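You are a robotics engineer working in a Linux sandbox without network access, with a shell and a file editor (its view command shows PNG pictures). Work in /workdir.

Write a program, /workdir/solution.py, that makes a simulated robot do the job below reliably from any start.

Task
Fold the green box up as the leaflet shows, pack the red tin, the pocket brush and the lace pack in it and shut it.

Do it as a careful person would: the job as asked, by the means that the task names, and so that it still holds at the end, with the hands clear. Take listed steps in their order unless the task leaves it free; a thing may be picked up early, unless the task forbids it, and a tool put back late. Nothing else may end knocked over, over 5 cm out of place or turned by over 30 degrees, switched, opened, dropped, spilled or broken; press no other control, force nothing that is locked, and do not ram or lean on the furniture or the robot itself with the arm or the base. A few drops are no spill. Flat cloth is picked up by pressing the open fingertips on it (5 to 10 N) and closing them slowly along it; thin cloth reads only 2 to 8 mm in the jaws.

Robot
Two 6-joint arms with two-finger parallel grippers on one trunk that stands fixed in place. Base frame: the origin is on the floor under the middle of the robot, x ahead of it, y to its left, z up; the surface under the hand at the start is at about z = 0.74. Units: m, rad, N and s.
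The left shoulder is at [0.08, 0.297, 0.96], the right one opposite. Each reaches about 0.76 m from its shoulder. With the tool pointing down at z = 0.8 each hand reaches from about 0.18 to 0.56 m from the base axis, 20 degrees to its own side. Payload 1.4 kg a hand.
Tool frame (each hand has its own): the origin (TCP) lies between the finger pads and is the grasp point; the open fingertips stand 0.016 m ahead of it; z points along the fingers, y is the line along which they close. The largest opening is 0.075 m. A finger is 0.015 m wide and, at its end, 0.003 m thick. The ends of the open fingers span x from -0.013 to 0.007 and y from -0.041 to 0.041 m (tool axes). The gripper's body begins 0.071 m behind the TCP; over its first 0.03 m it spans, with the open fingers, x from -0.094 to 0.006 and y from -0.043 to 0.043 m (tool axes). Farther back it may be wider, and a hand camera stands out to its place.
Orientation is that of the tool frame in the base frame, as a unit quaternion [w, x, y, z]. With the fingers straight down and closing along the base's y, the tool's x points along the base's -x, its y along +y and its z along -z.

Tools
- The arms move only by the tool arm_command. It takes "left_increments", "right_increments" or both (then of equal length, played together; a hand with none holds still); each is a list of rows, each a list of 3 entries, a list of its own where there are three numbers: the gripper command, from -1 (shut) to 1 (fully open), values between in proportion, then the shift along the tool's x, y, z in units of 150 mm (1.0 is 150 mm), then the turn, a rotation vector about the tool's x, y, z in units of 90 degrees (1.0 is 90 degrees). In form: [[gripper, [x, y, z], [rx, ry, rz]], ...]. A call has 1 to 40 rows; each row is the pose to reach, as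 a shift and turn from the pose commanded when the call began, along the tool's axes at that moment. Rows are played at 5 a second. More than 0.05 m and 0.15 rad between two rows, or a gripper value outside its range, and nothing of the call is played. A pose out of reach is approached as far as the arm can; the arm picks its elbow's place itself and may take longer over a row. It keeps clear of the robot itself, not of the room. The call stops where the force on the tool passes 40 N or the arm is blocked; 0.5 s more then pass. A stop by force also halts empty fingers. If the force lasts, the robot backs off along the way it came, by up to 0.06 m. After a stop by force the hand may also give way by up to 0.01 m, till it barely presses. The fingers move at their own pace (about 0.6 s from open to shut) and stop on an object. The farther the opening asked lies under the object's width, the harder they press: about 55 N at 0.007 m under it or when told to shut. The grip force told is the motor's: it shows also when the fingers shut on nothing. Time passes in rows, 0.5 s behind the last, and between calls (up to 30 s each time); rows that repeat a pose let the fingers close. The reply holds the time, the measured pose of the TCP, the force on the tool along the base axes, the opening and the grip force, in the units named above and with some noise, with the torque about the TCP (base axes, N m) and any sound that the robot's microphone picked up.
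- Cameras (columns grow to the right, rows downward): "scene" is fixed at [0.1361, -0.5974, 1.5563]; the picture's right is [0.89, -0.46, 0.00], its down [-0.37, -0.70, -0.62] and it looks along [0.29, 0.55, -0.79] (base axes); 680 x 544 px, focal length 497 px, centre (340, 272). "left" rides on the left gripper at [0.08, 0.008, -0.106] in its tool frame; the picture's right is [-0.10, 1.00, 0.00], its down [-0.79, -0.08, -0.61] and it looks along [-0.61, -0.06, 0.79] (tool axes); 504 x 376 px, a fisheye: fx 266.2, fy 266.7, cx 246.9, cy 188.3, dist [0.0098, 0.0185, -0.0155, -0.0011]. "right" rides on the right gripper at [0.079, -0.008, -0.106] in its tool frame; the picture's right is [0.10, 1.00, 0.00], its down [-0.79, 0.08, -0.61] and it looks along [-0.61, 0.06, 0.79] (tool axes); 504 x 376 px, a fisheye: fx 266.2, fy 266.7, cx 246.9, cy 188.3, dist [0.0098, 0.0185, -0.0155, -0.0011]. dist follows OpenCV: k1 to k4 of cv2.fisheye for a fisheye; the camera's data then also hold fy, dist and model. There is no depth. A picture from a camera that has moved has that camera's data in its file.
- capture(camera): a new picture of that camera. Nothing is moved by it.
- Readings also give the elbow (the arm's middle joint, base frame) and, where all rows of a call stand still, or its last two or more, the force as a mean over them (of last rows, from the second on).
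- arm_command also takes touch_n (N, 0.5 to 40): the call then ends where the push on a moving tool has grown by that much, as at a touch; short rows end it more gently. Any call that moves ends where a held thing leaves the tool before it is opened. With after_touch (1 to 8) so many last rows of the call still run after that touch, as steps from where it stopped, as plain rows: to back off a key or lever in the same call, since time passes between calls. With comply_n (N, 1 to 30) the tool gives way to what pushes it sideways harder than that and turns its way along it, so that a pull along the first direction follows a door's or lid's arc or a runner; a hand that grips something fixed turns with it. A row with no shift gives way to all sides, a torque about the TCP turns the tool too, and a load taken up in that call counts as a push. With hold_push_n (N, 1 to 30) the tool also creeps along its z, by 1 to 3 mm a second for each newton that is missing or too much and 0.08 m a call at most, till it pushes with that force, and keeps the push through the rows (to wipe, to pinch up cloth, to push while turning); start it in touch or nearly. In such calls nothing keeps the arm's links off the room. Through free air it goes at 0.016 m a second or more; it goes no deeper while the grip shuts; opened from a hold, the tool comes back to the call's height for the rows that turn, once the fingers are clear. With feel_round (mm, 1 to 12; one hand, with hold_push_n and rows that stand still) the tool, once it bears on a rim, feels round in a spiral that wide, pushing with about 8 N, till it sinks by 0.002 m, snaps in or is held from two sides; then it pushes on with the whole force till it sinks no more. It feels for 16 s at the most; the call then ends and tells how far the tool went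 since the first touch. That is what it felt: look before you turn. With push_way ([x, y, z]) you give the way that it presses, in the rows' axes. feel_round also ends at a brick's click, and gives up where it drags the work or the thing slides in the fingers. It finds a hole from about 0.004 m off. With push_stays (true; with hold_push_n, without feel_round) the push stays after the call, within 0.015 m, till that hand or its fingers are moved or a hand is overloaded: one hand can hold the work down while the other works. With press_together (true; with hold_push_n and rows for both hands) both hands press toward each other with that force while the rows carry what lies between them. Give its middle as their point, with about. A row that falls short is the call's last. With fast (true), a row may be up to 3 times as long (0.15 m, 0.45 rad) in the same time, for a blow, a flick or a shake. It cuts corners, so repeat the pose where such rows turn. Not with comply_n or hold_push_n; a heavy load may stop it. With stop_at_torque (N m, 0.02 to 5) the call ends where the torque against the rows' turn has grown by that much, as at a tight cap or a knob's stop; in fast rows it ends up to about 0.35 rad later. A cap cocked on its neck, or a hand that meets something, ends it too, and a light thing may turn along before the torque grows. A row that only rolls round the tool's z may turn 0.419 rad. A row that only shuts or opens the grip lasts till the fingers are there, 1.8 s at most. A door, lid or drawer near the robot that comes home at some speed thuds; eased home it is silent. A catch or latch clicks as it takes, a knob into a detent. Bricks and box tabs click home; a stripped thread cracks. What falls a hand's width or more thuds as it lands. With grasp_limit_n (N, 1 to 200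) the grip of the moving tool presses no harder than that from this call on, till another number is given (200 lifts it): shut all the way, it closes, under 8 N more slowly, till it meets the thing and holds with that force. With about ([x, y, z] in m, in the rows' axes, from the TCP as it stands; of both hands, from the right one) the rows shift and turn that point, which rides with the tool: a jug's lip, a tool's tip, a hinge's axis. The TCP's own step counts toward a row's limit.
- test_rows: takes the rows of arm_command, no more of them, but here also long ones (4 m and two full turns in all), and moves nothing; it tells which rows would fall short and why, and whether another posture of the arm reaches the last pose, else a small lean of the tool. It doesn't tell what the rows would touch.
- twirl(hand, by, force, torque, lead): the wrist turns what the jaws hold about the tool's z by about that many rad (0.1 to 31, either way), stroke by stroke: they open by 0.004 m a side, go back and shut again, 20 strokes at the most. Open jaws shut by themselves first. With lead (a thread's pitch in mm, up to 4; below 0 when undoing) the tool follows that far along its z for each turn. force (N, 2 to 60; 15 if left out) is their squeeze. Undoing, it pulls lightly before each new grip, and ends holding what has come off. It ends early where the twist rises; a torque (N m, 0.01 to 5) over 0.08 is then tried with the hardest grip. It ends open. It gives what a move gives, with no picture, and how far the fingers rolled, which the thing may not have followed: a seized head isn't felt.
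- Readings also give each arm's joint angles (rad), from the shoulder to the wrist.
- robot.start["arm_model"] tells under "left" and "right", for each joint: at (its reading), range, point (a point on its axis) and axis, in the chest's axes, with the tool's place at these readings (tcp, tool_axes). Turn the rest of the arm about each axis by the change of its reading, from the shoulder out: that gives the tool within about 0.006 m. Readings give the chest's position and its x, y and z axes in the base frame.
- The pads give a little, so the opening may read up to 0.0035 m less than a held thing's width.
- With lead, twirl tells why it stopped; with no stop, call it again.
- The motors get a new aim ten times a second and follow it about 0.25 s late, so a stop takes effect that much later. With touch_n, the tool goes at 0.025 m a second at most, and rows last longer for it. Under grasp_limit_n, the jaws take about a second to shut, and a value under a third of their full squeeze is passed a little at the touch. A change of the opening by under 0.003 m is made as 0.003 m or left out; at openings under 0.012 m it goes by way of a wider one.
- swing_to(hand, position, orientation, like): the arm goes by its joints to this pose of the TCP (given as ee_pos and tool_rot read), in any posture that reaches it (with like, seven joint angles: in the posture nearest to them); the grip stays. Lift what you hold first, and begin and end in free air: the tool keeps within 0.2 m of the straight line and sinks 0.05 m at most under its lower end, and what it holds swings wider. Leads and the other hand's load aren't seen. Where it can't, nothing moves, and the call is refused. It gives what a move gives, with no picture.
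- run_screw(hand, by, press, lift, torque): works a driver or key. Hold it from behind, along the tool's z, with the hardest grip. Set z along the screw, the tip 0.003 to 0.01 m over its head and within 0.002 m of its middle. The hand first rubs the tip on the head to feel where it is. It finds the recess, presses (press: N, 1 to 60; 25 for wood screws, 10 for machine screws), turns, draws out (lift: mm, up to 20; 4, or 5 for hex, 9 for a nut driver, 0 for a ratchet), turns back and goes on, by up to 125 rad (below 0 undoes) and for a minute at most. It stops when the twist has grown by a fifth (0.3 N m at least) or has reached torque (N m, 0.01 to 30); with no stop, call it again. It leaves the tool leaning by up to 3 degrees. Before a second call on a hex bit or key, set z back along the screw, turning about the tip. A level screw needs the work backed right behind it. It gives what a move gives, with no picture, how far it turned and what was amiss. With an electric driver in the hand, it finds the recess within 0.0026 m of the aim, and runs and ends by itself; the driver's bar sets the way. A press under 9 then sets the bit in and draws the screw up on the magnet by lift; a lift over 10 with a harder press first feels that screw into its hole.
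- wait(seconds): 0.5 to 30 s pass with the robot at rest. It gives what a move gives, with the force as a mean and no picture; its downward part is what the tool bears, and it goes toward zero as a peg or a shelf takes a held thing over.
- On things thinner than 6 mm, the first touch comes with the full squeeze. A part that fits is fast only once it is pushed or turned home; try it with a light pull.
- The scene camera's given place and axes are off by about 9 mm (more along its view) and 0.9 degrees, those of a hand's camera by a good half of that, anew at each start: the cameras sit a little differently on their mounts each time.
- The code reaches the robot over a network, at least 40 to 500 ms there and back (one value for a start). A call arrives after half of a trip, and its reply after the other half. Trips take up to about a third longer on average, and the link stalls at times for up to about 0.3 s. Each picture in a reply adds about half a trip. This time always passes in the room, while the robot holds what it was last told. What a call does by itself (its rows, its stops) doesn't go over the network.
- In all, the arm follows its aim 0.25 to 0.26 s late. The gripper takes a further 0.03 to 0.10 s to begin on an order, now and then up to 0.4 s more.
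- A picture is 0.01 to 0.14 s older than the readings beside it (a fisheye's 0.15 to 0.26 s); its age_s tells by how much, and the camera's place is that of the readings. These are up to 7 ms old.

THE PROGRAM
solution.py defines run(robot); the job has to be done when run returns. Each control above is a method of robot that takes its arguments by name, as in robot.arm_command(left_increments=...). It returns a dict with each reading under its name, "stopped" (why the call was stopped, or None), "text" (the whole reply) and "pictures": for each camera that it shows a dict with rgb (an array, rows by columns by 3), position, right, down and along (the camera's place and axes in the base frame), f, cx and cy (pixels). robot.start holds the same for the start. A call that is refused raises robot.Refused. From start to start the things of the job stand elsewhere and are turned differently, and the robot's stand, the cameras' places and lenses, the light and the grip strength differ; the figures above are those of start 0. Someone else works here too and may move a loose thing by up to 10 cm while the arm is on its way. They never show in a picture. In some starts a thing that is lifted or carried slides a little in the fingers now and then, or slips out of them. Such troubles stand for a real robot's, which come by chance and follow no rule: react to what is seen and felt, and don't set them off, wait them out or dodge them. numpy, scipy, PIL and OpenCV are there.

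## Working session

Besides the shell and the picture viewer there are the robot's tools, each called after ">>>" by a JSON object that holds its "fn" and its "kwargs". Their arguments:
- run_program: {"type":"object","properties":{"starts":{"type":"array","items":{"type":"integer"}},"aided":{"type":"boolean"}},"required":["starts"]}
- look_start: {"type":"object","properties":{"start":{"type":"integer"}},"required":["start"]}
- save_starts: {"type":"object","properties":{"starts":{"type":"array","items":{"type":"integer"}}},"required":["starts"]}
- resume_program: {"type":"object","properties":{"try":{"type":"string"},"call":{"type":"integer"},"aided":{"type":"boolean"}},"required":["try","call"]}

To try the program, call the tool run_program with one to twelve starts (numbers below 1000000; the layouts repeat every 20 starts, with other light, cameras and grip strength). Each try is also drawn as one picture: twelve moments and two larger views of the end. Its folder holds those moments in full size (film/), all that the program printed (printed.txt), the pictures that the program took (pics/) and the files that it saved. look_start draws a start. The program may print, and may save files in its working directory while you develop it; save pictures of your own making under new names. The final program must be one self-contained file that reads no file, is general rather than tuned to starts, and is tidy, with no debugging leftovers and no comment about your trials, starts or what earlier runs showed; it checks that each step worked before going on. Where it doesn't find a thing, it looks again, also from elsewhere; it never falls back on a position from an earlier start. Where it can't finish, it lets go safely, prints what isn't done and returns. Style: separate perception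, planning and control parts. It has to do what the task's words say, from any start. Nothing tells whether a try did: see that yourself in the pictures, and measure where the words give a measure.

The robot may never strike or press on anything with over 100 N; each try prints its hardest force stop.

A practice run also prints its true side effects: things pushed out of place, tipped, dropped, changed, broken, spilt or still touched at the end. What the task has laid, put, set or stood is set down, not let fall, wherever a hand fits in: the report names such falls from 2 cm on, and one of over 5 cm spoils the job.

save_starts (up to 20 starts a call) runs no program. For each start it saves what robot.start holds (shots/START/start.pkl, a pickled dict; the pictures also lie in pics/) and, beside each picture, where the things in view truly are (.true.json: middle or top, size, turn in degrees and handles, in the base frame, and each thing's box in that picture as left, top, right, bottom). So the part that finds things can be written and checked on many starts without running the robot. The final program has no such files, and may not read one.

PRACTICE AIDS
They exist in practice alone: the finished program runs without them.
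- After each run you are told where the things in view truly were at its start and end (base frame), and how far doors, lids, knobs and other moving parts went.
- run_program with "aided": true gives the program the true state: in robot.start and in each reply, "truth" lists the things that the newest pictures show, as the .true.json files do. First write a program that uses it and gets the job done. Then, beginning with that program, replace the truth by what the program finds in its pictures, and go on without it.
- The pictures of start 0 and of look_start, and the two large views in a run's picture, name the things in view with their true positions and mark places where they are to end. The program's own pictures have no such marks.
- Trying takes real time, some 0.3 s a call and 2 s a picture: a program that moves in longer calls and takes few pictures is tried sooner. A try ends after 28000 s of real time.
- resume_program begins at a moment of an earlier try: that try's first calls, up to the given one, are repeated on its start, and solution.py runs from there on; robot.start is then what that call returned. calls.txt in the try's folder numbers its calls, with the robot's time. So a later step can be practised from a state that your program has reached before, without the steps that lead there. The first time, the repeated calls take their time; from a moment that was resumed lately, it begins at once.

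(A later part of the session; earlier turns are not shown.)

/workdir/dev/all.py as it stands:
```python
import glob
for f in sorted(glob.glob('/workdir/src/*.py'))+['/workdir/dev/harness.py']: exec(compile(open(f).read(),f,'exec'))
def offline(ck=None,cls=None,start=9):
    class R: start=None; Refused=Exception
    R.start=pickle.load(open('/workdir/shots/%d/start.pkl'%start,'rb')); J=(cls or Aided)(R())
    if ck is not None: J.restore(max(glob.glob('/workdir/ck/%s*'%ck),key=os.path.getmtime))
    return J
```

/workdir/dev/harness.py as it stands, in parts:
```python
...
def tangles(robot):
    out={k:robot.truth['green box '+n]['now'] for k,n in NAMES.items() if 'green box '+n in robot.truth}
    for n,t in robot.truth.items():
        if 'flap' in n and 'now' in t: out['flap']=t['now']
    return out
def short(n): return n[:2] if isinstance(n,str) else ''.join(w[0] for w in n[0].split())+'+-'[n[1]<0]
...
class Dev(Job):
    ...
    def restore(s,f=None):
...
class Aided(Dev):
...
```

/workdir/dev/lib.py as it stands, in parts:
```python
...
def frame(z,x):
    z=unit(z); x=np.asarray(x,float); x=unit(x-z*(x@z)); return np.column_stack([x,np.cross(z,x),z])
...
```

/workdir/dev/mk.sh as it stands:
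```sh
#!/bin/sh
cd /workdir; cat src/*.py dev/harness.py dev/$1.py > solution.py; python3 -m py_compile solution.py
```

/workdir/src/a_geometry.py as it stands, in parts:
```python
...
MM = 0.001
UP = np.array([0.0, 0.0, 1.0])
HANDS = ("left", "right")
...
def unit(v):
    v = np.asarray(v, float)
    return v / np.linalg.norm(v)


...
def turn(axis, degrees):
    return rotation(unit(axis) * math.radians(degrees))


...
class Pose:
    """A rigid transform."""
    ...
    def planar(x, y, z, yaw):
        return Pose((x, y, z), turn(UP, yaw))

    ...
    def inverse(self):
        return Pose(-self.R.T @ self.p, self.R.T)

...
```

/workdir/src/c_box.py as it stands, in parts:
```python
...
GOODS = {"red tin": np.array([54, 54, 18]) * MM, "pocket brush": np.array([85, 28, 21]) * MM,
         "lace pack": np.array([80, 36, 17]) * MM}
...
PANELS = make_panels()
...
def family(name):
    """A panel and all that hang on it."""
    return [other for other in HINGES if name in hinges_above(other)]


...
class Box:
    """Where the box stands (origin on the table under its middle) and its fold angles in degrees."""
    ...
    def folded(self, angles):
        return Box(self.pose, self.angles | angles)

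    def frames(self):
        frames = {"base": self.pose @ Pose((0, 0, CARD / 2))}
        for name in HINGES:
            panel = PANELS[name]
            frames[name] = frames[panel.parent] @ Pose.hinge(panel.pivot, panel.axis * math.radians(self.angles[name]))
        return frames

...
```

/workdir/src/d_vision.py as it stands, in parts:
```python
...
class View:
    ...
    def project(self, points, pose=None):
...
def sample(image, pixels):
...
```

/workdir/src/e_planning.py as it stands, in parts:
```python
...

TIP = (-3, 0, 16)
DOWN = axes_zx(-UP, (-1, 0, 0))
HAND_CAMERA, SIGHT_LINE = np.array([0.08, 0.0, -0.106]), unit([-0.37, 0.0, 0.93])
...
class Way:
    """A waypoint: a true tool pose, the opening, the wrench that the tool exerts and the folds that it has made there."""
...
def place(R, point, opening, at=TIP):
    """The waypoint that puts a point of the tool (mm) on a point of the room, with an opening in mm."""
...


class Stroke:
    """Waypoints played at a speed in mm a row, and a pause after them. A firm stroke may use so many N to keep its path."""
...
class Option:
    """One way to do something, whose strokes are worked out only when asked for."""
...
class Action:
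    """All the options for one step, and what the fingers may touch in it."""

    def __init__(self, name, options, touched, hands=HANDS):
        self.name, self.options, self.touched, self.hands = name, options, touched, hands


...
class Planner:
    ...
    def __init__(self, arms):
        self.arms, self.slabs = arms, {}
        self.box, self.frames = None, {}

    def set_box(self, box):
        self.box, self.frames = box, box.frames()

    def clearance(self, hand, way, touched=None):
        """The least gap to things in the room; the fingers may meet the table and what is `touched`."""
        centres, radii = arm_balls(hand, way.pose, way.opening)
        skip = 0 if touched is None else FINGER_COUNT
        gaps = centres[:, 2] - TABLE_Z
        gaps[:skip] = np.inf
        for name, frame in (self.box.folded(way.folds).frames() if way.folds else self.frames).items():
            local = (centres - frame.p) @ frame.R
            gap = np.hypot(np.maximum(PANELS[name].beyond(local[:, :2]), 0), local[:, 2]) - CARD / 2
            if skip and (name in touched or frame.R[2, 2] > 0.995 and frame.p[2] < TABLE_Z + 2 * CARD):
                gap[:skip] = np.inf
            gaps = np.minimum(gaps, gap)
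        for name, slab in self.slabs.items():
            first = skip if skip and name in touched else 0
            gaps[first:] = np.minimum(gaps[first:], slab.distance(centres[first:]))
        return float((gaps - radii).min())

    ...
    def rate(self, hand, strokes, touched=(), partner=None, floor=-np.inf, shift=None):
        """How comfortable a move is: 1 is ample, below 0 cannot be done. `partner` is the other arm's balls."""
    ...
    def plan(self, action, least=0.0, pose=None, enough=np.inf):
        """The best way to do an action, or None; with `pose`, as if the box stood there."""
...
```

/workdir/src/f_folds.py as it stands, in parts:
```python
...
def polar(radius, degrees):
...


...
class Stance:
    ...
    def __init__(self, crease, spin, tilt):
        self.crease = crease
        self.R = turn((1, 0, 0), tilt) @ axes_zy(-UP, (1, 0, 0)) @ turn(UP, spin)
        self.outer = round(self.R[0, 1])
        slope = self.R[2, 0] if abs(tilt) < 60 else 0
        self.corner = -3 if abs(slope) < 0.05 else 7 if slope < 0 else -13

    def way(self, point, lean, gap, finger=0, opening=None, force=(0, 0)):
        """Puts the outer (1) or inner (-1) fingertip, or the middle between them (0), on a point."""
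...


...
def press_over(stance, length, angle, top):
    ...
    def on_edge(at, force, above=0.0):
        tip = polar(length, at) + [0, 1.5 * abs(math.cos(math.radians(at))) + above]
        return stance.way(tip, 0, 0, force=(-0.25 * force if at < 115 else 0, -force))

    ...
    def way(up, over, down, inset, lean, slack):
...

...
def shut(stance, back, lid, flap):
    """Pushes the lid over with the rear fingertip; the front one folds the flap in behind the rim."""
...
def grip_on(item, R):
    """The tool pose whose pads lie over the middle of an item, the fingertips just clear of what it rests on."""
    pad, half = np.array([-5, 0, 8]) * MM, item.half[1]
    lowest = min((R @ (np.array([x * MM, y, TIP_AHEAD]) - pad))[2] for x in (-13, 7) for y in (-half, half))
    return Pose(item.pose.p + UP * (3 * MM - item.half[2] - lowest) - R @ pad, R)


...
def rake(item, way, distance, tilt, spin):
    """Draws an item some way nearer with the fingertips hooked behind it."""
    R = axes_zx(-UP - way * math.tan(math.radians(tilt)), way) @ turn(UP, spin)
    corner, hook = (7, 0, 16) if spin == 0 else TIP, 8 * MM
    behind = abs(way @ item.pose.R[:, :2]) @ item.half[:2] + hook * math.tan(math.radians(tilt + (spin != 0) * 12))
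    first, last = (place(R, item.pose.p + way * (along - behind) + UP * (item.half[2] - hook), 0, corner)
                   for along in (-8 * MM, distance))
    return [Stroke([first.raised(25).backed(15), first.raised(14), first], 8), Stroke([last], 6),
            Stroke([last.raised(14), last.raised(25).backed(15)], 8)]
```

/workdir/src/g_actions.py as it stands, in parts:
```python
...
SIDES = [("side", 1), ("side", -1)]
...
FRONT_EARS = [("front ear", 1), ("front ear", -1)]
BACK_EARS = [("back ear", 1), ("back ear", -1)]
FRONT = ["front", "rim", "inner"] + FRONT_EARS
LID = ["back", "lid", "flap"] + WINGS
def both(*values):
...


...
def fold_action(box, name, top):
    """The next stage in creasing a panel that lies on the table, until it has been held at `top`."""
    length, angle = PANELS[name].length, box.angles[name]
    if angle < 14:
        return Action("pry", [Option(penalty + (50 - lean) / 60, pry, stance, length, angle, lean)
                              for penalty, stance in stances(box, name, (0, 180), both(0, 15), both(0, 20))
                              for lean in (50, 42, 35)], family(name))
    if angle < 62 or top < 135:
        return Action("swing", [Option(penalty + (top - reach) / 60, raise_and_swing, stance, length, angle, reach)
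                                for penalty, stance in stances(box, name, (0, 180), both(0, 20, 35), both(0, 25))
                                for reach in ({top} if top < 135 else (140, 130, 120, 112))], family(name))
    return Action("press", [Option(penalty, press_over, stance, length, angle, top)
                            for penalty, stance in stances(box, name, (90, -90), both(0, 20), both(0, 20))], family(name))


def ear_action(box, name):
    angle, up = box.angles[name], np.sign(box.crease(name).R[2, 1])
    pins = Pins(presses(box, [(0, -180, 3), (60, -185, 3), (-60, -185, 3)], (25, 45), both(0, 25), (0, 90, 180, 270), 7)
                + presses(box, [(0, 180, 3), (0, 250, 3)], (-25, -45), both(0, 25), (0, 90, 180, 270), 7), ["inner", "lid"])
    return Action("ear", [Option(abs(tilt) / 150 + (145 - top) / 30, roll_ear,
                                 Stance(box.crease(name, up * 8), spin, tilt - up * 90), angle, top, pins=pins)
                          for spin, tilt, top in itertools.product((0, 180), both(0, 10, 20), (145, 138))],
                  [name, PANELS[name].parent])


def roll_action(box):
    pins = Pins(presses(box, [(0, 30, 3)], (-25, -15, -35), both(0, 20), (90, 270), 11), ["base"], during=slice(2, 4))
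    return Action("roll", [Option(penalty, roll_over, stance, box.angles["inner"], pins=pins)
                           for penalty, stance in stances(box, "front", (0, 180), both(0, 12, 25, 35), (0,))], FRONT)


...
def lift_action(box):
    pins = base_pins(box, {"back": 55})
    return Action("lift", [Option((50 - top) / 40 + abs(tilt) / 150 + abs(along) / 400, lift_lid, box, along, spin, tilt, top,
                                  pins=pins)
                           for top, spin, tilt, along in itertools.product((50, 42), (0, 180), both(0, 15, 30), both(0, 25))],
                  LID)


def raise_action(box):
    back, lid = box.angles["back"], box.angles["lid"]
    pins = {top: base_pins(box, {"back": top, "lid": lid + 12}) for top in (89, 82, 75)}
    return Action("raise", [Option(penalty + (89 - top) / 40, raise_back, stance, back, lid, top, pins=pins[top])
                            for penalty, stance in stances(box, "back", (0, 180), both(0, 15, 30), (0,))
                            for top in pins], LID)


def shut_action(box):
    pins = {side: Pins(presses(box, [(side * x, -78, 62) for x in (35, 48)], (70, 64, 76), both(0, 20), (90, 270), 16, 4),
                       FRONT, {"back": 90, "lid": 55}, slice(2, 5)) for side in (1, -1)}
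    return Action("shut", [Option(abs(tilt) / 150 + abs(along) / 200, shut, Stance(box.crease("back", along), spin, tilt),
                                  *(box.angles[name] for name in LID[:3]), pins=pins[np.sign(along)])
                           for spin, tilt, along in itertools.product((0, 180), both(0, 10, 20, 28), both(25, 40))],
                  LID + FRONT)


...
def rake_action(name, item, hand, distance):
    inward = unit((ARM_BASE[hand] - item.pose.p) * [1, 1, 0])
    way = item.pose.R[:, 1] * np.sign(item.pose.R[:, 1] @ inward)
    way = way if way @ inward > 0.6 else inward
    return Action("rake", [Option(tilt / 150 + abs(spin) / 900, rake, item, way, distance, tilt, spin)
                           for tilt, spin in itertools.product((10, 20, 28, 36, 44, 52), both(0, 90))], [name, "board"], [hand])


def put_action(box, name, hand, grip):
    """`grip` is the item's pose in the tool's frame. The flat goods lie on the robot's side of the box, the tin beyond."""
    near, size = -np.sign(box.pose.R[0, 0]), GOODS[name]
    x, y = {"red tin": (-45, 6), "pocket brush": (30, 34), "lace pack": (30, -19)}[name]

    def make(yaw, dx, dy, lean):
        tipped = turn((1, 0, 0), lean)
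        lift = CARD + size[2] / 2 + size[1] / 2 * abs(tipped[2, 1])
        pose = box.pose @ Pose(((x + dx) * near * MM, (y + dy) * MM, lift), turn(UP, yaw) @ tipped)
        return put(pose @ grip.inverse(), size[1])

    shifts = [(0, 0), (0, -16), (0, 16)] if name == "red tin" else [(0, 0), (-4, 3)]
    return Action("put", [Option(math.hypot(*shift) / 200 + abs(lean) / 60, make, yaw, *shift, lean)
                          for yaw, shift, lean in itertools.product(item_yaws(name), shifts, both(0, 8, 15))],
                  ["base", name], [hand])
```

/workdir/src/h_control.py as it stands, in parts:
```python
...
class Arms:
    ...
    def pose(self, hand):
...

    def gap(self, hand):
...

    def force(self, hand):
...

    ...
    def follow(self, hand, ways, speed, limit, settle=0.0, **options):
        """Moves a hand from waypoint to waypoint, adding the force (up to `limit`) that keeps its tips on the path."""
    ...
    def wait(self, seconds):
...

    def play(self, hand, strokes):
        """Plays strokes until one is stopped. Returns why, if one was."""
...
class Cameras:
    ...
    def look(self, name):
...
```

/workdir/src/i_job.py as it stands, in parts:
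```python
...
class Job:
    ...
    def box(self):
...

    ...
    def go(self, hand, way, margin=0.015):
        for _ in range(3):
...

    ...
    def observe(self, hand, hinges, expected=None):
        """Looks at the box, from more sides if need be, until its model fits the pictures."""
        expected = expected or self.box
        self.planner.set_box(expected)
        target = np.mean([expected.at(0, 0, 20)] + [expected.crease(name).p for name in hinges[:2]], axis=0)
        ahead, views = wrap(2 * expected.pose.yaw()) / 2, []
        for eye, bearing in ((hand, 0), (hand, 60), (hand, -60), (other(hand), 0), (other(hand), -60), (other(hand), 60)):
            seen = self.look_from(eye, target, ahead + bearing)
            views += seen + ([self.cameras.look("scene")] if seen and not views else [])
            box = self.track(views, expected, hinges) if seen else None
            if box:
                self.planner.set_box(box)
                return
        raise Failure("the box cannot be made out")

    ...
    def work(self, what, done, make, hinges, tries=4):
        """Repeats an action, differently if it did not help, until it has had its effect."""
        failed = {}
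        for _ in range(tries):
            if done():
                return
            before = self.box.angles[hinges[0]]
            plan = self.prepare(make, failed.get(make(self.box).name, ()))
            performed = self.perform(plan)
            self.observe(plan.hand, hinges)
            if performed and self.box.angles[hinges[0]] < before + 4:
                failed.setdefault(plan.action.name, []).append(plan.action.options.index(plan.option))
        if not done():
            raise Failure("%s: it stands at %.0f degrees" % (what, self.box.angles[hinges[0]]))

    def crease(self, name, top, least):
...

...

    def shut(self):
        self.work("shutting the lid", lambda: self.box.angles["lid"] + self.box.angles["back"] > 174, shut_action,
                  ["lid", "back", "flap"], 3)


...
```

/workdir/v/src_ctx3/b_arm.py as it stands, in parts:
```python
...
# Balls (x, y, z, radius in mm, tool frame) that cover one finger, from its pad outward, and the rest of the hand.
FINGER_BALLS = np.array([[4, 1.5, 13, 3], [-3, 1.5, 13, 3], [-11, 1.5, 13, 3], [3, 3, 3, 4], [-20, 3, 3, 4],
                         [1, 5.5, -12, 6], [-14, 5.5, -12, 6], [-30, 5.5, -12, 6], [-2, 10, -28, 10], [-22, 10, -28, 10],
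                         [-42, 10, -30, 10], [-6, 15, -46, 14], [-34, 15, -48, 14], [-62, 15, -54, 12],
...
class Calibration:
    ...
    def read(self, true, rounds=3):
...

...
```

>>> {"fn": "run_program", "kwargs": {"starts": [14,0], "aided": true}}

```text
start 14: the program ran to its end; ended at 541 s after 300 calls; force stops 0; side effects: none; picture: runs/046_start14/film.png
truly, at the start (base frame, m): green box middle [0.362, -0.159, 0.741], turned 175.0 degrees; red tin middle [0.261, 0.217, 0.757], turned -117.0 degrees; green box inside top [0.362, -0.161, 0.743], turned 175.0 degrees; pocket brush middle [0.337, 0.178, 0.758], turned -117.0 degrees; lace pack middle [0.408, 0.142, 0.756], turned -117.0 degrees; goods board middle [0.328, 0.183, 0.744], turned -117.0 degrees; green box right side middle [0.242, -0.148, 0.741], turned to -0.0 degrees (shut 90.0, open 0.0); green box right front ear middle [0.252, -0.041, 0.741], turned to -0.0 degrees (shut 90.0, open 0.0); green box front wall middle [0.373, -0.049, 0.741], turned to -0.0 degrees (shut 90.0, open 0.0); green box right back ear middle [0.232, -0.255, 0.741], turned to 0.0 degrees (shut 90.0, open 0.0); green box back wall middle [0.352, -0.269, 0.741], turned to -0.0 degrees (shut 90.0, open 0.0); green box wall top middle [0.376, -0.017, 0.741], turned to -0.0 degrees (shut 90.0, open 0.0); green box inner wall middle [0.379, 0.015, 0.741], turned to -0.0 degrees (shut 90.0, open 0.0); green box left side middle [0.482, -0.171, 0.741], turned to 0.0 degrees (shut 90.0, open 0.0); green box left front ear middle [0.492, -0.063, 0.741], turned to -0.0 degrees (shut 90.0, open 0.0); green box left back ear middle [0.472, -0.278, 0.741], turned to 0.0 degrees (shut 90.0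, open 0.0)
truly, at the end (base frame, m): green box middle [0.37, -0.162, 0.742], turned 173.0 degrees; red tin middle [0.261, 0.217, 0.757], turned -117.0 degrees; green box inside top [0.37, -0.164, 0.743], turned 173.0 degrees; pocket brush middle [0.337, 0.178, 0.758], turned -117.0 degrees; lace pack middle [0.408, 0.142, 0.756], turned -117.0 degrees; green box lid flap middle [0.331, -0.477, 0.741], turned to 0.0 degrees (shut 90.0, open 0.0); green box right lid wing middle [0.234, -0.366, 0.742], turned to 0.3 degrees (shut 90.0, open 0.0); green box lid middle [0.343, -0.377, 0.742], turned to -0.0 degrees (shut 90.0, open 0.0); green box right back ear middle [0.258, -0.256, 0.769], turned to 0.1 degrees (shut 90.0, open 0.0); goods board middle [0.328, 0.183, 0.744], turned -117.0 degrees; green box left lid wing middle [0.452, -0.394, 0.742], turned to 0.1 degrees (shut 90.0, open 0.0); green box back wall middle [0.357, -0.272, 0.742], turned to 0.0 degrees (shut 90.0, open 0.0); green box left back ear middle [0.453, -0.281, 0.77], turned to -5.3 degrees (shut 90.0, open 0.0)
truly, parts that move: green box right side turns from 90 (shut) to 0 (open) degrees: -0 at the start, -0 to 127.1 on the way, 74 at the end; green box right front ear turns from 90 (shut) to 0 (open) degrees: -0 at the start, -0 to 0.1 on the way, 0.1 at the end; green box front wall turns from 90 (shut) to 0 (open) degrees: -0 at the start, -0 to 0.2 on the way, 0.1 at the end; green box right back ear turns from 90 (shut) to 0 (open) degrees: 0 at the start, 0 to 0.1 on the way, 0.1 at the end; green box back wall turns from 90 (shut) to 0 (open) degrees: -0 at the start, -0.2 to -0 on the way, 0 at the end; green box wall top turns from 90 (shut) to 0 (open) degrees: -0 at the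 start, -0 to -0 on the way, -0 at the end; green box inner wall turns from 90 (shut) to 0 (open) degrees: -0 at the start, -0 to -0 on the way, 0 at the end; green box left side turns from 90 (shut) to 0 (open) degrees: 0 at the start, 0 to 144.6 on the way, 84.9 at the end
FAILED raise_sides folding the side: it stands at 85 degrees
END s+74 s-85 fe--5 be--5

start 0: the program ran to its end; ended at 1994 s after 926 calls; force stops 0; side effects: none; picture: runs/046_start0/film.png
truly, at the start (base frame, m): green box middle [0.463, -0.123, 0.741], turned 157.0 degrees; red tin middle [0.521, 0.194, 0.757], turned 31.0 degrees; green box inside top [0.462, -0.125, 0.743], turned 157.0 degrees; pocket brush middle [0.478, 0.267, 0.758], turned 31.0 degrees; lace pack middle [0.437, 0.335, 0.756], turned 31.0 degrees; green box right side middle [0.351, -0.077, 0.741], turned to -0.0 degrees (shut 90.0, open 0.0); green box right front ear middle [0.393, 0.022, 0.741], turned to -0.0 degrees (shut 90.0, open 0.0); green box right back ear middle [0.31, -0.176, 0.741], turned to 0.0 degrees (shut 90.0, open 0.0); goods board middle [0.483, 0.258, 0.744], turned 31.0 degrees; green box front wall middle [0.506, -0.021, 0.741], turned to -0.0 degrees (shut 90.0, open 0.0); green box back wall middle [0.42, -0.226, 0.741], turned to -0.0 degrees (shut 90.0, open 0.0); green box wall top middle [0.518, 0.009, 0.741], turned to -0.0 degrees (shut 90.0, open 0.0); green box right lid wing middle [0.277, -0.284, 0.741], turned to 0.0 degrees (shut 90.0, open 0.0); green box inner wall middle [0.53, 0.038, 0.741], turned to -0.0 degrees (shut 90.0, open 0.0); green box lid middle [0.379, -0.323, 0.741], turned to 0.0 degrees (shut 90.0, open 0.0); green box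 left side middle [0.574, -0.17, 0.741], turned to 0.0 degrees (shut 90.0, open 0.0)
truly, at the end (base frame, m): green box middle [0.369, 0.027, 0.741], turned 171.0 degrees; red tin middle [0.407, 0.014, 0.752], turned 82.0 degrees; green box inside top [0.368, 0.025, 0.743], turned 171.0 degrees; pocket brush middle [0.329, 0.001, 0.753], turned -9.0 degrees; lace pack middle [0.331, 0.05, 0.751], turned -9.0 degrees; green box lid flap middle [0.332, -0.206, 0.897], turned to 73.8 degrees (shut 90.0, open 0.0); goods board middle [0.483, 0.258, 0.744], turned 31.0 degrees; green box wall top middle [0.381, 0.104, 0.799], turned to 93.1 degrees (shut 90.0, open 0.0); green box right lid wing middle [0.257, -0.132, 0.846], turned to 93.6 degrees (shut 90.0, open 0.0); green box front wall middle [0.381, 0.107, 0.771], turned to 89.5 degrees (shut 90.0, open 0.0); green box inner wall middle [0.38, 0.1, 0.771], turned to 86.2 degrees (shut 90.0, open 0.0); green box lid middle [0.34, -0.157, 0.827], turned to -0.1 degrees (shut 90.0, open 0.0)
truly, parts that move: green box right side turns from 90 (shut) to 0 (open) degrees: -0 at the start, -0 to 153.7 on the way, 89.7 at the end; green box right front ear turns from 90 (shut) to 0 (open) degrees: -0 at the start, -48.8 to 144.2 on the way, 89.6 at the end; green box right back ear turns from 90 (shut) to 0 (open) degrees: 0 at the start, -49.1 to 144.6 on the way, 86 at the end; green box front wall turns from 90 (shut) to 0 (open) degrees: -0 at the start, -0.7 to 90.5 on the way, 89.5 at the end; green box back wall turns from 90 (shut) to 0 (open) degrees: -0 at the start, -1.9 to 90.1 on the way, 39.2 at the end; green box wall top turns from 90 (shut) to 0 (open) degrees: -0 at the start, -0.2 to 97.1 on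 the way, 93.1 at the end; green box right lid wing turns from 90 (shut) to 0 (open) degrees: 0 at the start, 0 to 160.4 on the way, 93.6 at the end; green box inner wall turns from 90 (shut) to 0 (open) degrees: -0 at the start, -0 to 111.6 on the way, 86.2 at the end
FAILED shut neither hand can reach to shut
END fr90 ri93 in86 ba39 fl74 s+90 fe+90 be+86 w+94 s-90 fe-90 be-86 w-96
```

```bash
cd /workdir; cat runs/046_start14/log.txt | cut -c1-170; echo; cat runs/046_start0/log.txt | cut -c1-150
```

```text
survey 12 box (359,-154,176) off [-3.   4.9 -0.   0.   0.   0.8] board (316,180,66) leaflet (527,-150,351)
42 DONE survey t82 
60 t116 o3 pry r r0.67 p0.15#15:  | at (357,-151,176) d [ 2.6 -3. ] 0.1
78 t149 o5 pry r r0.37 p0.10#9:  | at (354,-150,175) d [ 2.6 -0.7] -0.4
96 t180 o7 pry r r0.33 p0.28#16: s+18 | at (353,-150,175) d [ 1.3 -0.2] -0.1
  ! 100 arm_command stopped in row 19 (right hand): the held thing left the tool; the commanded pose is now the measured one
114 t216 o9 swing r r0.87 p0.33#1: s+75 | at (351,-152,175) d [1.6 2.2] -0.4
132 t252 o11 pry r r0.79 p0.05#30: s-23 | at (348,-153,175) d [3.1 1.4] 0.4
  ! 136 arm_command stopped in row 19 (right hand): the held thing left the tool; the commanded pose is now the measured one
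150 t290 o13 swing r r1.00 p0.17#60: s-82 | at (344,-151,176) d [ 4.3 -1.4] 0.4
173 t328 o15 press r r1.00 p0.00#9:  | at (345,-152,175) d [-1.5  0.5] -0.4
199 t369 o17 press r r1.00 p0.05#10:  | at (351,-153,175) d [-6.4  0.6] -0.9
224 t410 o19 press r r1.00 p0.05#11:  | at (355,-153,175) d [-3.4 -0.2] 0.3
248 t450 o21 press r r1.00 p0.13#12:  | at (357,-154,175) d [-2.4  0.6] -0.1
272 t491 o23 press r r1.00 p0.18#13:  | at (359,-154,175) d [-1.9 -0.2] -0.2
298 t535 o25 press r r1.00 p0.18#14: s-85 fe--5 be--5 | at (367,-155,174) d [-7.6  0. ] -0.5
FAILED folding the side: it stands at 85 degrees

survey 12 box (467,-114,159) off [3.6 9.1 0.  0.  0.  1.5] board (464,280,33) leaflet (681,-150,6)
41 DONE survey t90 
59 t130 o3 pry r r1.00 p0.10#18: s+23 | at (465,-113,159) d [ 1.7 -0.5] 0.1
  ! 63 arm_command stopped in row 20 (right hand): the held thing left the tool; the commanded pose is now the measured one
77 t174 o5 swing r r1.00 p0.40#48: s+81 | at (468,-110,158) d [-1.1 -3.7] -0.3
91 t202 o7 drag r r1.00 p0.06#2:  | at (377,-189,195) d [-2.1  0. ] -0.3
109 t246 o9 pry r r1.00 p0.00#0: s-24 | at (373,-191,195) d [4.4 0.1] 0.6
  ! 113 arm_command stopped in row 20 (right hand): the held thing left the tool; the commanded pose is now the measured one
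127 t289 o11 swing r r0.95 p0.17#60: s-82 | at (372,-191,195) d [ 1.1 -0.2] 0.2
150 t334 o13 press r r1.00 p0.00#9:  | at (373,-190,195) d [-1.8 -0.2] -0.1
172 t377 o15 press r r1.00 p0.05#10:  | at (377,-190,195) d [-4.1  0.7] -0.5
196 t424 o17 press r r1.00 p0.05#11:  | at (380,-189,195) d [-2.9  0.1] 0.2
219 t470 o19 press r r1.00 p0.13#12:  | at (384,-188,195) d [-4.1  0.1] 0.1
245 t520 o21 press r r1.00 p0.18#13:  | at (390,-186,194) d [-6.2 -0.8] -0.9
271 t570 o23 press r r0.92 p0.18#14: s-90 fe--21 be--21 | at (395,-185,195) d [-5.1  0.1] 0.3
296 t618 o25 press r r1.00 p0.00#0: s+91 fe+-24 be+-25 | at (395,-185,194) d [-0.1  0.1] -0.1
297 DONE raise_sides t619 s+91 fe+-24 be+-25 s-90 fe--21 be--21
319 t680 o27 ear r r1.00 p0.00#10 pin: be+85 | at (395,-185,194) d [0.5 0.4] 0.0
333 t705 o29 drag r r1.00 p0.00#45:  | at (367,-162,180) d [-7.1  2.1] 0.6
354 t769 o31 ear r r1.00 p0.00#10 pin: be-85 | at (366,-162,179) d [1. 0.] -0.1
375 t830 o33 ear r r1.00 p0.00#0 pin: fe+85 | at (366,-163,179) d [0.1 0.5] -0.0
389 t861 o35 drag r r1.00 p0.06#32:  | at (392,-192,218) d [-0.1  2.7] -0.9
410 t931 o37 ear r r0.84 p0.00#0 pin: fe-86 | at (390,-194,217) d [2.8 0.5] -0.7
411 DONE turn_ears t932 s+91 fe+85 be+85 s-90 fe-86 be-85
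429 t967 o39 pry r r0.85 p0.13#1: in17 | at (388,-194,217) d [ 1.  -1.3] -0.1
443 t992 o41 drag r r1.00 p0.00#45:  | at (373,-105,177) d [-3.2  4.5] 0.6
457 t1017 o43 drag r r1.00 p0.06#1:  | at (374,-47,183) d [-3.1  7.3] -0.8
  ! 502 arm_command heard: click, click
512 t1118 o45 roll l r0.68 p0.00#0 pin: fr90 ri79 in101 fe+90 fe-90 | at (374,-51,183) d [-0.3  3.5] 0.1
526 t1152 o47 seat r r1.00 p0.00#0: ri93 in86 | at (372,-40,182) d [  1.3 -10.8] -0.9
527 DONE roll_front t1153 fr90 ri93 in86 s+90 fe+90 be+85 s-90 fe-90 be-85
541 t1177 o49 drag r r1.00 p0.00#0:  | at (388,-95,178) d [ 2.2 -4.8] 0.2
559 t1212 o51 pry r r1.00 p0.00#27: fl24 | at (388,-95,178) d [0.3 0. ] 0.0
  ! 563 arm_command stopped in row 16 (right hand): the held thing left the tool; the commanded pose is now the measured one
577 t1252 o53 swing r r1.00 p0.00#15: fl73 | at (390,-94,178) d [-1.9 -1.4] 0.2
595 t1291 o55 pry r r0.95 p0.05#6: w+24 | at (390,-94,179) d [-0.2  0. ] 0.2
609 t1324 o57 drag r r1.00 p0.13#48:  | at (466,-35,147) d [ 2.1 -5.1] 1.1
  ! 613 arm_command stopped in row 15 (right hand): the held thing left the tool; the commanded pose is now the measured one
627 t1366 o59 swing r r0.93 p0.27#0: w+82 | at (464,-38,147) d [-0.4  4.1] -0.0
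654 t1415 o61 press r r1.00 p0.00#0: w+94 | at (461,-39,147) d [2.3 1.9] -0.3
672 t1453 o63 pry r r1.00 p0.00#27: w-24 | at (462,-39,146) d [-1.5 -0. ] -0.7
  ! 676 arm_command stopped in row 16 (right hand): the held thing left the tool; the commanded pose is now the measured one
690 t1496 o65 swing r r1.00 p0.27#60: w-82 | at (462,-38,146) d [ 0.7 -0.9] -0.4
716 t1544 o67 press r r1.00 p0.00#9:  | at (463,-39,146) d [-0.5  0.2] 0.4
742 t1592 o69 press r r1.00 p0.05#10:  | at (463,-39,146) d [-0.4  0. ] -0.0
768 t1640 o71 press r r1.00 p0.05#11:  | at (463,-39,146) d [ 0.3 -0. ] 0.1
795 t1690 o73 press r r1.00 p0.13#12: w-96 | at (463,-41,147) d [-0.9  1.7] 0.7
796 DONE crease_lid t1692 fr90 ri93 in86 fl73 s+90 fe+90 be+84 w+94 s-90 fe-90 be-84 w-96
810 t1716 o75 drag r r1.00 p0.13#48:  | at (395,-97,177) d [-4.5 -3.4] -1.1
832 t1779 o77 lift r r1.00 p0.10#18 pin: ba17 | at (394,-97,177) d [1.  0.2] 0.4
861 t1854 o79 raise r r1.00 p0.10#18 pin: ba64 li3 fl79 be+88 be-88 | at (369,36,172) d [  31.3 -131.3] -5.1
862 DONE raise_back t1856 fr90 ri93 in86 ba64 li3 fl79 s+90 fe+90 be+88 w+94 s-90 fe-90 be-88 w-96
868 goods red tin [-132.  -186.9   17. ] 0
transfer 0.87 (270, -12, 0)
883 goods red tin [-43.3   6.8  12. ] 0
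888 goods pocket brush [ -79.5 -253.5   18. ] 0
transfer 0.87 (0, 0, 0)
903 goods pocket brush [32.2 30.2 13. ] 0
908 goods lace pack [ -29.7 -315.3   16. ] 0
transfer 0.50 (0, -12, 0)
923 goods lace pack [ 36.8 -18.6  11. ] 0
924 DONE pack t1987 fr90 ri93 in86 ba39 fl74 s+90 fe+90 be+86 w+94 s-90 fe-90 be-86 w-96
FAILED neither hand can reach to shut
```

```bash
cd /workdir && cat >> dev/harness.py <<'E'
def peek(J,tag,h,frame,names,cam='scene'):
    J.cameras.look(cam); A=J.arms; I=frame.inverse(); o=np.array(TIP)*MM; P=A.pose(h)(o); t=tangles(J.robot)
    print(f"{tag} tip={I(P)*1000} lag={I.R@(P-A.way[h].pose(o))*1000} F={I.R@A.force(h)} gap={A.gap(h)*1000:.1f} eff={I.R@A.effort[h]}",*['%s %.0f'%(short(n),t[n]) for n in names])
E
cat > dev/x2.py <<'E'
def run(robot):
    J=Aided(robot); J.restore(); A=J.arms; n=SIDES[1]; a=fold_action(J.box,n,150); S=a.options[9].strokes; h='right'; F=J.box.crease(n)
    J.go(h,S[0].ways[0])
    for k in (0,1): A.play(h,[S[k]]); peek(J,'s%d'%k,h,F,[n],h)
    for w in S[2].ways: A.follow(h,[w],6,10); peek(J,'f',h,F,[n],h)
E
sh dev/mk.sh x2
```

```text
(no output)
```

>>> {"fn": "resume_program", "kwargs": {"try": "046_start0", "call": 127, "aided": true}}

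```text
start 0: the program ran to its end; ended at 311 s after 17 calls; force stops 0; side effects: none; picture: runs/047_start0/film.png
truly, at the start (base frame, m): green box middle [0.463, -0.123, 0.741], turned 157.0 degrees; red tin middle [0.521, 0.194, 0.757], turned 31.0 degrees; green box inside top [0.462, -0.125, 0.743], turned 157.0 degrees; pocket brush middle [0.478, 0.267, 0.758], turned 31.0 degrees; lace pack middle [0.437, 0.335, 0.756], turned 31.0 degrees; green box right side middle [0.351, -0.077, 0.741], turned to -0.0 degrees (shut 90.0, open 0.0); green box right front ear middle [0.393, 0.022, 0.741], turned to -0.0 degrees (shut 90.0, open 0.0); green box right back ear middle [0.31, -0.176, 0.741], turned to 0.0 degrees (shut 90.0, open 0.0); goods board middle [0.483, 0.258, 0.744], turned 31.0 degrees; green box front wall middle [0.506, -0.021, 0.741], turned to -0.0 degrees (shut 90.0, open 0.0); green box back wall middle [0.42, -0.226, 0.741], turned to -0.0 degrees (shut 90.0, open 0.0); green box wall top middle [0.518, 0.009, 0.741], turned to -0.0 degrees (shut 90.0, open 0.0); green box right lid wing middle [0.277, -0.284, 0.741], turned to 0.0 degrees (shut 90.0, open 0.0); green box inner wall middle [0.53, 0.038, 0.741], turned to -0.0 degrees (shut 90.0, open 0.0); green box lid middle [0.379, -0.323, 0.741], turned to 0.0 degrees (shut 90.0, open 0.0); green box left side middle [0.574, -0.17, 0.741], turned to 0.0 degrees (shut 90.0, open 0.0)
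truly, at the end (base frame, m): green box middle [0.369, -0.198, 0.742], turned -166.0 degrees; red tin middle [0.521, 0.194, 0.757], turned 31.0 degrees; green box inside top [0.37, -0.2, 0.743], turned -166.0 degrees; pocket brush middle [0.478, 0.267, 0.758], turned 31.0 degrees; lace pack middle [0.437, 0.335, 0.756], turned 31.0 degrees; green box left side middle [0.462, -0.176, 0.77], turned to 82.1 degrees (shut 90.0, open 0.0); green box back wall middle [0.396, -0.306, 0.742], turned to 0.0 degrees (shut 90.0, open 0.0); green box left back ear middle [0.488, -0.28, 0.77], turned to -1.0 degrees (shut 90.0, open 0.0); green box front wall middle [0.343, -0.091, 0.742], turned to 0.3 degrees (shut 90.0, open 0.0); green box left front ear middle [0.437, -0.071, 0.77], turned to -1.0 degrees (shut 90.0, open 0.0); green box right side middle [0.276, -0.221, 0.77], turned to 80.3 degrees (shut 90.0, open 0.0); green box wall top middle [0.335, -0.059, 0.742], turned to -0.0 degrees (shut 90.0, open 0.0); green box right back ear middle [0.301, -0.326, 0.77], turned to -1.0 degrees (shut 90.0, open 0.0); green box right front ear middle [0.25, -0.117, 0.77], turned to -1.0 degrees (shut 90.0, open 0.0); green box inner wall middle [0.328, -0.028, 0.742], turned to 0.0 degrees (shut 90.0, open 0.0); green box lid middle [0.421, -0.408, 0.742], turned to -0.0 degrees (shut 90.0, open 0.0)
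truly, parts that move: green box right side turns from 90 (shut) to 0 (open) degrees: -0 at the start, -0 to 137.6 on the way, 80.3 at the end; green box right front ear turns from 90 (shut) to 0 (open) degrees: -0 at the start, -4.3 to -0 on the way, -1 at the end; green box right back ear turns from 90 (shut) to 0 (open) degrees: 0 at the start, -4.5 to 0 on the way, -1 at the end; green box front wall turns from 90 (shut) to 0 (open) degrees: -0 at the start, -0 to 0.3 on the way, 0.3 at the end; green box back wall turns from 90 (shut) to 0 (open) degrees: -0 at the start, -0.5 to -0 on the way, 0 at the end; green box wall top turns from 90 (shut) to 0 (open) degrees: -0 at the start, -0 to -0 on the way, -0 at the end; green box right lid wing turns from 90 (shut) to 0 (open) degrees: 0 at the start, 0 to 0 on the way, 0 at the end; green box inner wall turns from 90 (shut) to 0 (open) degrees: -0 at the start, -0 to -0 on the way, 0 at the end
nearest ck /workdir/ck/289.4_0.221_0.458_0.990_0.422_-0.187_0.911.pkl
s0 tip=[ 8.5  1.8 66.5] lag=[0.5 1.8 4. ] F=[0.1 1.  1.1] gap=0.0 eff=[0. 0. 0.] s- 82
s1 tip=[ 5.6  1.2 57.8] lag=[-0.4  1.2  0. ] F=[ 1.7 -0.3  5.3] gap=0.0 eff=[0. 0. 0.] s- 82
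f tip=[-5.7  1.2 58.1] lag=[-2.2  1.2  0.2] F=[2.9 1.4 6.7] gap=0.0 eff=[ 0.2 -0.1 -0.1] s- 94
f tip=[-28.    1.1  52.4] lag=[-13.3   1.1  -4. ] F=[-3.3  1.2  3.3] gap=0.0 eff=[ 1.4 -0.3  0.7] s- 117
f tip=[-28.5   1.2  52.1] lag=[-3.   1.2 -0.6] F=[0.3 0.7 4.6] gap=0.0 eff=[ 1.7 -0.5  0.9] s- 119
f tip=[-36.6   0.   46.6] lag=[-1.5  0.  -0.3] F=[4.  1.1 5.1] gap=0.0 eff=[ 1.8 -0.5  0.9] s- 130
f tip=[-29.    0.4  30.5] lag=[14.5  0.4 -8.8] F=[ 5.1  1.  -0.1] gap=0.0 eff=[ 0.3 -0.7  3.9] s- 82
f tip=[-49.3  -2.9  20.2] lag=[  0.9  -2.9 -10. ] F=[-0.  -0.1 -0.2] gap=0.0 eff=[-0.1 -0.4  7. ] s- 82
```

```bash
cd /workdir && cat > dev/x2.py <<'E'
def run(robot):
    J=Aided(robot); J.restore(); A=J.arms
    R=turn(UP,0)@DOWN; w=place(R,np.array([.36,-.02,.86]),0); J.go('right',w)
    T=A.pose('right'); tgt=T([-.003,0,.01])
    Rl=turn(UP,-90)@turn((0,1,0),-55)@DOWN; wl=Way(Pose(tgt-Rl@(HAND_CAMERA+.19*unit([-.3,0,.95])),Rl),.075); print(J.planner.rate('left',[Stroke([wl])]))
    J.go('left',wl); A.wait(1); v=J.cameras.look('left'); T=A.pose('right')
    X,Z=np.meshgrid(np.arange(-50,25,.1),np.arange(-40,25,.1)); P=T(np.stack([X,np.full(X.shape,3),Z],-1)*MM); im=sample(v.rgb,v.project(P))
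    im=np.clip(im.astype(float)*1.8,0,255).astype(np.uint8)
    for x in(-13,7): im[:,int((x+50)*10)]=(255,0,0)
    for z in(0,16): im[int((z+40)*10)]=(255,0,0)
    cv2.imwrite('finger.png',im[...,::-1]); print(T.R.T@(v.pose.p-T.p))
E
sh dev/mk.sh x2
```

```text
(no output)
```

>>> {"fn": "resume_program", "kwargs": {"try": "046_start0", "call": 127, "aided": true}}

```text
start 0: the program ran to its end; ended at 305 s after 7 calls; force stops 0; side effects: none; picture: runs/048_start0/film.png
truly, at the start (base frame, m): green box middle [0.463, -0.123, 0.741], turned 157.0 degrees; red tin middle [0.521, 0.194, 0.757], turned 31.0 degrees; green box inside top [0.462, -0.125, 0.743], turned 157.0 degrees; pocket brush middle [0.478, 0.267, 0.758], turned 31.0 degrees; lace pack middle [0.437, 0.335, 0.756], turned 31.0 degrees; green box right side middle [0.351, -0.077, 0.741], turned to -0.0 degrees (shut 90.0, open 0.0); green box right front ear middle [0.393, 0.022, 0.741], turned to -0.0 degrees (shut 90.0, open 0.0); green box right back ear middle [0.31, -0.176, 0.741], turned to 0.0 degrees (shut 90.0, open 0.0); goods board middle [0.483, 0.258, 0.744], turned 31.0 degrees; green box front wall middle [0.506, -0.021, 0.741], turned to -0.0 degrees (shut 90.0, open 0.0); green box back wall middle [0.42, -0.226, 0.741], turned to -0.0 degrees (shut 90.0, open 0.0); green box wall top middle [0.518, 0.009, 0.741], turned to -0.0 degrees (shut 90.0, open 0.0); green box right lid wing middle [0.277, -0.284, 0.741], turned to 0.0 degrees (shut 90.0, open 0.0); green box inner wall middle [0.53, 0.038, 0.741], turned to -0.0 degrees (shut 90.0, open 0.0); green box lid middle [0.379, -0.323, 0.741], turned to 0.0 degrees (shut 90.0, open 0.0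); green box left side middle [0.574, -0.17, 0.741], turned to 0.0 degrees (shut 90.0, open 0.0)
truly, at the end (base frame, m): green box middle [0.368, -0.199, 0.742], turned -166.0 degrees; red tin middle [0.521, 0.194, 0.757], turned 31.0 degrees; green box inside top [0.368, -0.2, 0.743], turned -166.0 degrees; pocket brush middle [0.478, 0.267, 0.758], turned 31.0 degrees; lace pack middle [0.437, 0.335, 0.756], turned 31.0 degrees; green box inner wall middle [0.325, -0.029, 0.742], turned to 0.0 degrees (shut 90.0, open 0.0); green box left front ear middle [0.435, -0.071, 0.77], turned to -1.1 degrees (shut 90.0, open 0.0); green box wall top middle [0.333, -0.06, 0.742], turned to -0.0 degrees (shut 90.0, open 0.0); green box front wall middle [0.341, -0.091, 0.742], turned to 0.3 degrees (shut 90.0, open 0.0); green box right front ear middle [0.248, -0.118, 0.77], turned to -1.0 degrees (shut 90.0, open 0.0); green box left side middle [0.46, -0.176, 0.77], turned to 82.1 degrees (shut 90.0, open 0.0); green box right side middle [0.274, -0.222, 0.77], turned to 80.3 degrees (shut 90.0, open 0.0); goods board middle [0.483, 0.258, 0.744], turned 31.0 degrees; green box left back ear middle [0.487, -0.28, 0.77], turned to -1.0 degrees (shut 90.0, open 0.0); green box back wall middle [0.394, -0.306, 0.742], turned to -0.2 degrees (shut 90.0, open 0.0); green box right back ear middle [0.3, -0.326, 0.77], turned to -1.0 degrees (shut 90.0, open 0.0)
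truly, parts that move: green box right side turns from 90 (shut) to 0 (open) degrees: -0 at the start, -0 to 80.3 on the way, 80.3 at the end; green box right front ear turns from 90 (shut) to 0 (open) degrees: -0 at the start, -1 to -0 on the way, -1 at the end; green box right back ear turns from 90 (shut) to 0 (open) degrees: 0 at the start, -1 to 0 on the way, -1 at the end; green box front wall turns from 90 (shut) to 0 (open) degrees: -0 at the start, -0 to 0.3 on the way, 0.3 at the end; green box back wall turns from 90 (shut) to 0 (open) degrees: -0 at the start, -0.2 to -0 on the way, -0.2 at the end; green box wall top turns from 90 (shut) to 0 (open) degrees: -0 at the start, -0 to -0 on the way, -0 at the end; green box right lid wing turns from 90 (shut) to 0 (open) degrees: 0 at the start, 0 to 0 on the way, 0 at the end; green box inner wall turns from 90 (shut) to 0 (open) degrees: -0 at the start, -0 to -0 on the way, 0 at the end
nearest ck /workdir/ck/289.4_0.221_0.458_0.990_0.422_-0.187_0.911.pkl
1.0
[-0.   0.2 -0.1]
```

View /workdir/runs/048_start0/finger.png

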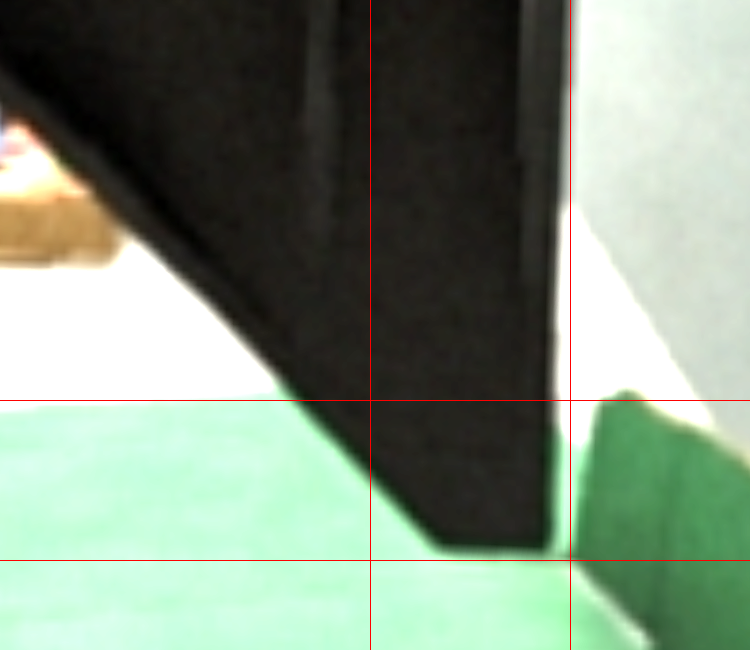

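```bash
cd /workdir && python3 - <<'E'
def sub(f,*pairs):
    s=open('src/'+f).read()
    for a,b in pairs:
        assert a in s,(f,a)
        s=s.replace(a,b)
    open('src/'+f,'w').write(s)
sub('b_arm.py',("[[4, 1.5, 13, 3], [-3, 1.5, 13, 3], [-11, 1.5, 13, 3], [3, 3, 3, 4], [-20, 3, 3, 4],","[[4, 1.5, 13, 3], [-1, 1.5, 13, 3], [-6, 1.5, 13, 3], [3, 3, 3, 4], [-15, 3, 3, 4],"),
 ("[-30, 5.5, -12, 6]","[-28, 5.5, -12, 6]"))
sub('e_planning.py',("TIP = (-3, 0, 16)","TIP, TIP_CORNERS = (0, 0, 16), (-5.5, 6.5)"),
 ('''    """All the options for one step, and what the fingers may touch in it."""

    def __init__(self, name, options, touched, hands=HANDS):
        self.name, self.options, self.touched, self.hands = name, options, touched, hands
''','''    """All the options for one step, what the fingers may touch in it, and the folds that it should leave."""

    def __init__(self, name, options, touched, outcome=None, hands=HANDS):
        self.name, self.options, self.touched, self.outcome, self.hands = name, options, touched, outcome or {}, hands
'''),
 ('''        self.box, self.frames = None, {}

    def set_box(self, box):
        self.box, self.frames = box, box.frames()
''','''        self.box, self.frames = None, []

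    def set_box(self, box, *or_else):
        """Sets the box to plan for, and other states that it may be in and that are to be kept clear of too."""
        self.box, self.frames = box, [named for state in (box, *or_else) for named in state.frames().items()]
'''),
 ("for name, frame in (self.box.folded(way.folds).frames() if way.folds else self.frames).items():","for name, frame in self.box.folded(way.folds).frames().items() if way.folds else self.frames:"))
sub('f_folds.py',("self.corner = -3 if abs(slope) < 0.05 else 7 if slope < 0 else -13","self.corner = TIP[0] if abs(slope) < 0.05 else TIP_CORNERS[int(slope < 0)]"),
 ("tip = polar(length, at) + [0, 1.5 * abs(math.cos(math.radians(at))) + above]","tip = polar(length, at) + [1.5, 1.5 * abs(math.cos(math.radians(at))) + above]"),
 ("pad, half = np.array([-5, 0, 8]) * MM","pad, half = np.array([-3, 0, 8]) * MM"),("for x in (-13, 7) for y","for x in TIP_CORNERS for y"),
 ("corner, hook = (7, 0, 16) if spin == 0 else TIP, 8 * MM","corner, hook = (TIP_CORNERS[1], 0, 16) if spin == 0 else TIP, 8 * MM"))
sub('g_actions.py',("for lean in (50, 42, 35)], family(name))","for lean in (50, 42, 35)], family(name), {name: 21})"),
 ('''Option(penalty + (top - reach) / 60, raise_and_swing''','''Option(penalty + (min(top, 140) - reach) / 120, raise_and_swing'''),
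 ("else (140, 130, 120, 112))], family(name))","else (140, 130, 120, 112))], family(name), {name: 76})"),
 ("both(0, 20), both(0, 20))], family(name))","both(0, 20), both(0, 20))],\n                  family(name), {name: 90})"),
 ("[name, PANELS[name].parent])","[name, PANELS[name].parent], {name: 85})"),
 ("both(0, 12, 25, 35), (0,))], FRONT)","both(0, 12, 25, 35), (0,))],\n                  FRONT, dict.fromkeys(FRONT, 90))"),
 ("""both(0, 25))],
                  LID)""","""both(0, 25))],
                  LID, {"back": 18})"""),
 ("for top in pins], LID)",'for top in pins], LID, {"back": 42})'),
 ("                  LID + FRONT)","                  LID + FRONT, dict.fromkeys(LID + BACK_EARS, 90))"),
 ('''both(0, 90))], [name, "board"], [hand])''','''both(0, 90))],
                  [name, "board"], hands=[hand])'''),('["base", name], [hand])','["base", name], hands=[hand])'))
sub('i_job.py',('''        expected = expected or self.box
        self.planner.set_box(expected)
''','''        expected = expected or self.box
        self.planner.set_box(expected, self.box)
'''),
 ('''            self.observe(plan.hand, hinges)
            if performed''','''            self.observe(plan.hand, hinges, self.box.folded(plan.action.outcome) if performed else None)
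            if performed'''),
 ('''    def shut(self):
''','''    def shut(self):
        for name in GOODS:
            self.planner.slabs.pop(name)
'''))
E
cat > v/c5.py <<'E'
exec(open('/workdir/dev/all.py').read())
J=offline(); P=J.planner; up={s:88 for s in SIDES}
P.set_box(Box(Pose.planar(.38,-.15,.74,180),up)); acts=[ear_action(P.box,n) for n in BACK_EARS+FRONT_EARS]
YS=(-.10,-.13,-.16,-.19,-.22,-.25,-.28)
print(YS)
for w in(180,186,192,198,204):
  for x in(.345,.36,.375,.39):
    print(w,x,' '.join(''.join(str(min(9,max(0,int(p.worth*10)))) if (p:=P.plan(a,.3,Pose.planar(x,y,.74,w),enough=.9)) else '.' for a in acts) for y in YS))
E
python3 v/c5.py
```

```text
(-0.1, -0.13, -0.16, -0.19, -0.22, -0.25, -0.28)
180 0.345 9995 999. 999. 9992 9995 9998 9999
180 0.36 9990 999. 999. 9993 9995 9997 9999
180 0.375 999. 999. 999. 999. 9994 9997 9999
180 0.39 999. 999. 999. 999. 9994 9997 9999
186 0.345 9998 9990 9993 9995 9998 9999 9999
186 0.36 9995 999. 999. 9994 9996 9999 9999
186 0.375 999. 999. 999. 9995 9997 9999 9999
186 0.39 999. 999. 9993 9995 9997 9999 9999
192 0.345 9957 9954 9954 9957 9959 9959 9959
192 0.36 9997 999. 9995 9997 9999 9999 9799
192 0.375 9994 9993 9995 9998 9999 9999 9799
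192 0.39 999. 9994 9996 9998 9999 9999 9799
198 0.345 99.5 99.5 99.7 99.9 99.9 99.9 96.9
198 0.36 9946 9946 9948 9949 9949 9749 9649
198 0.375 9996 9996 9998 9999 9999 9799 9499
198 0.39 9993 9997 9999 9999 9999 9799 9499
204 0.345 99.6 99.8 99.9 99.9 98.9 96.9 93.9
204 0.36 99.7 99.9 99.9 99.9 96.9 96.9 93.9
204 0.375 9956 9959 9959 9959 9659 9459 9259
204 0.39 9893 9999 9999 9999 9699 9399 9.99
```

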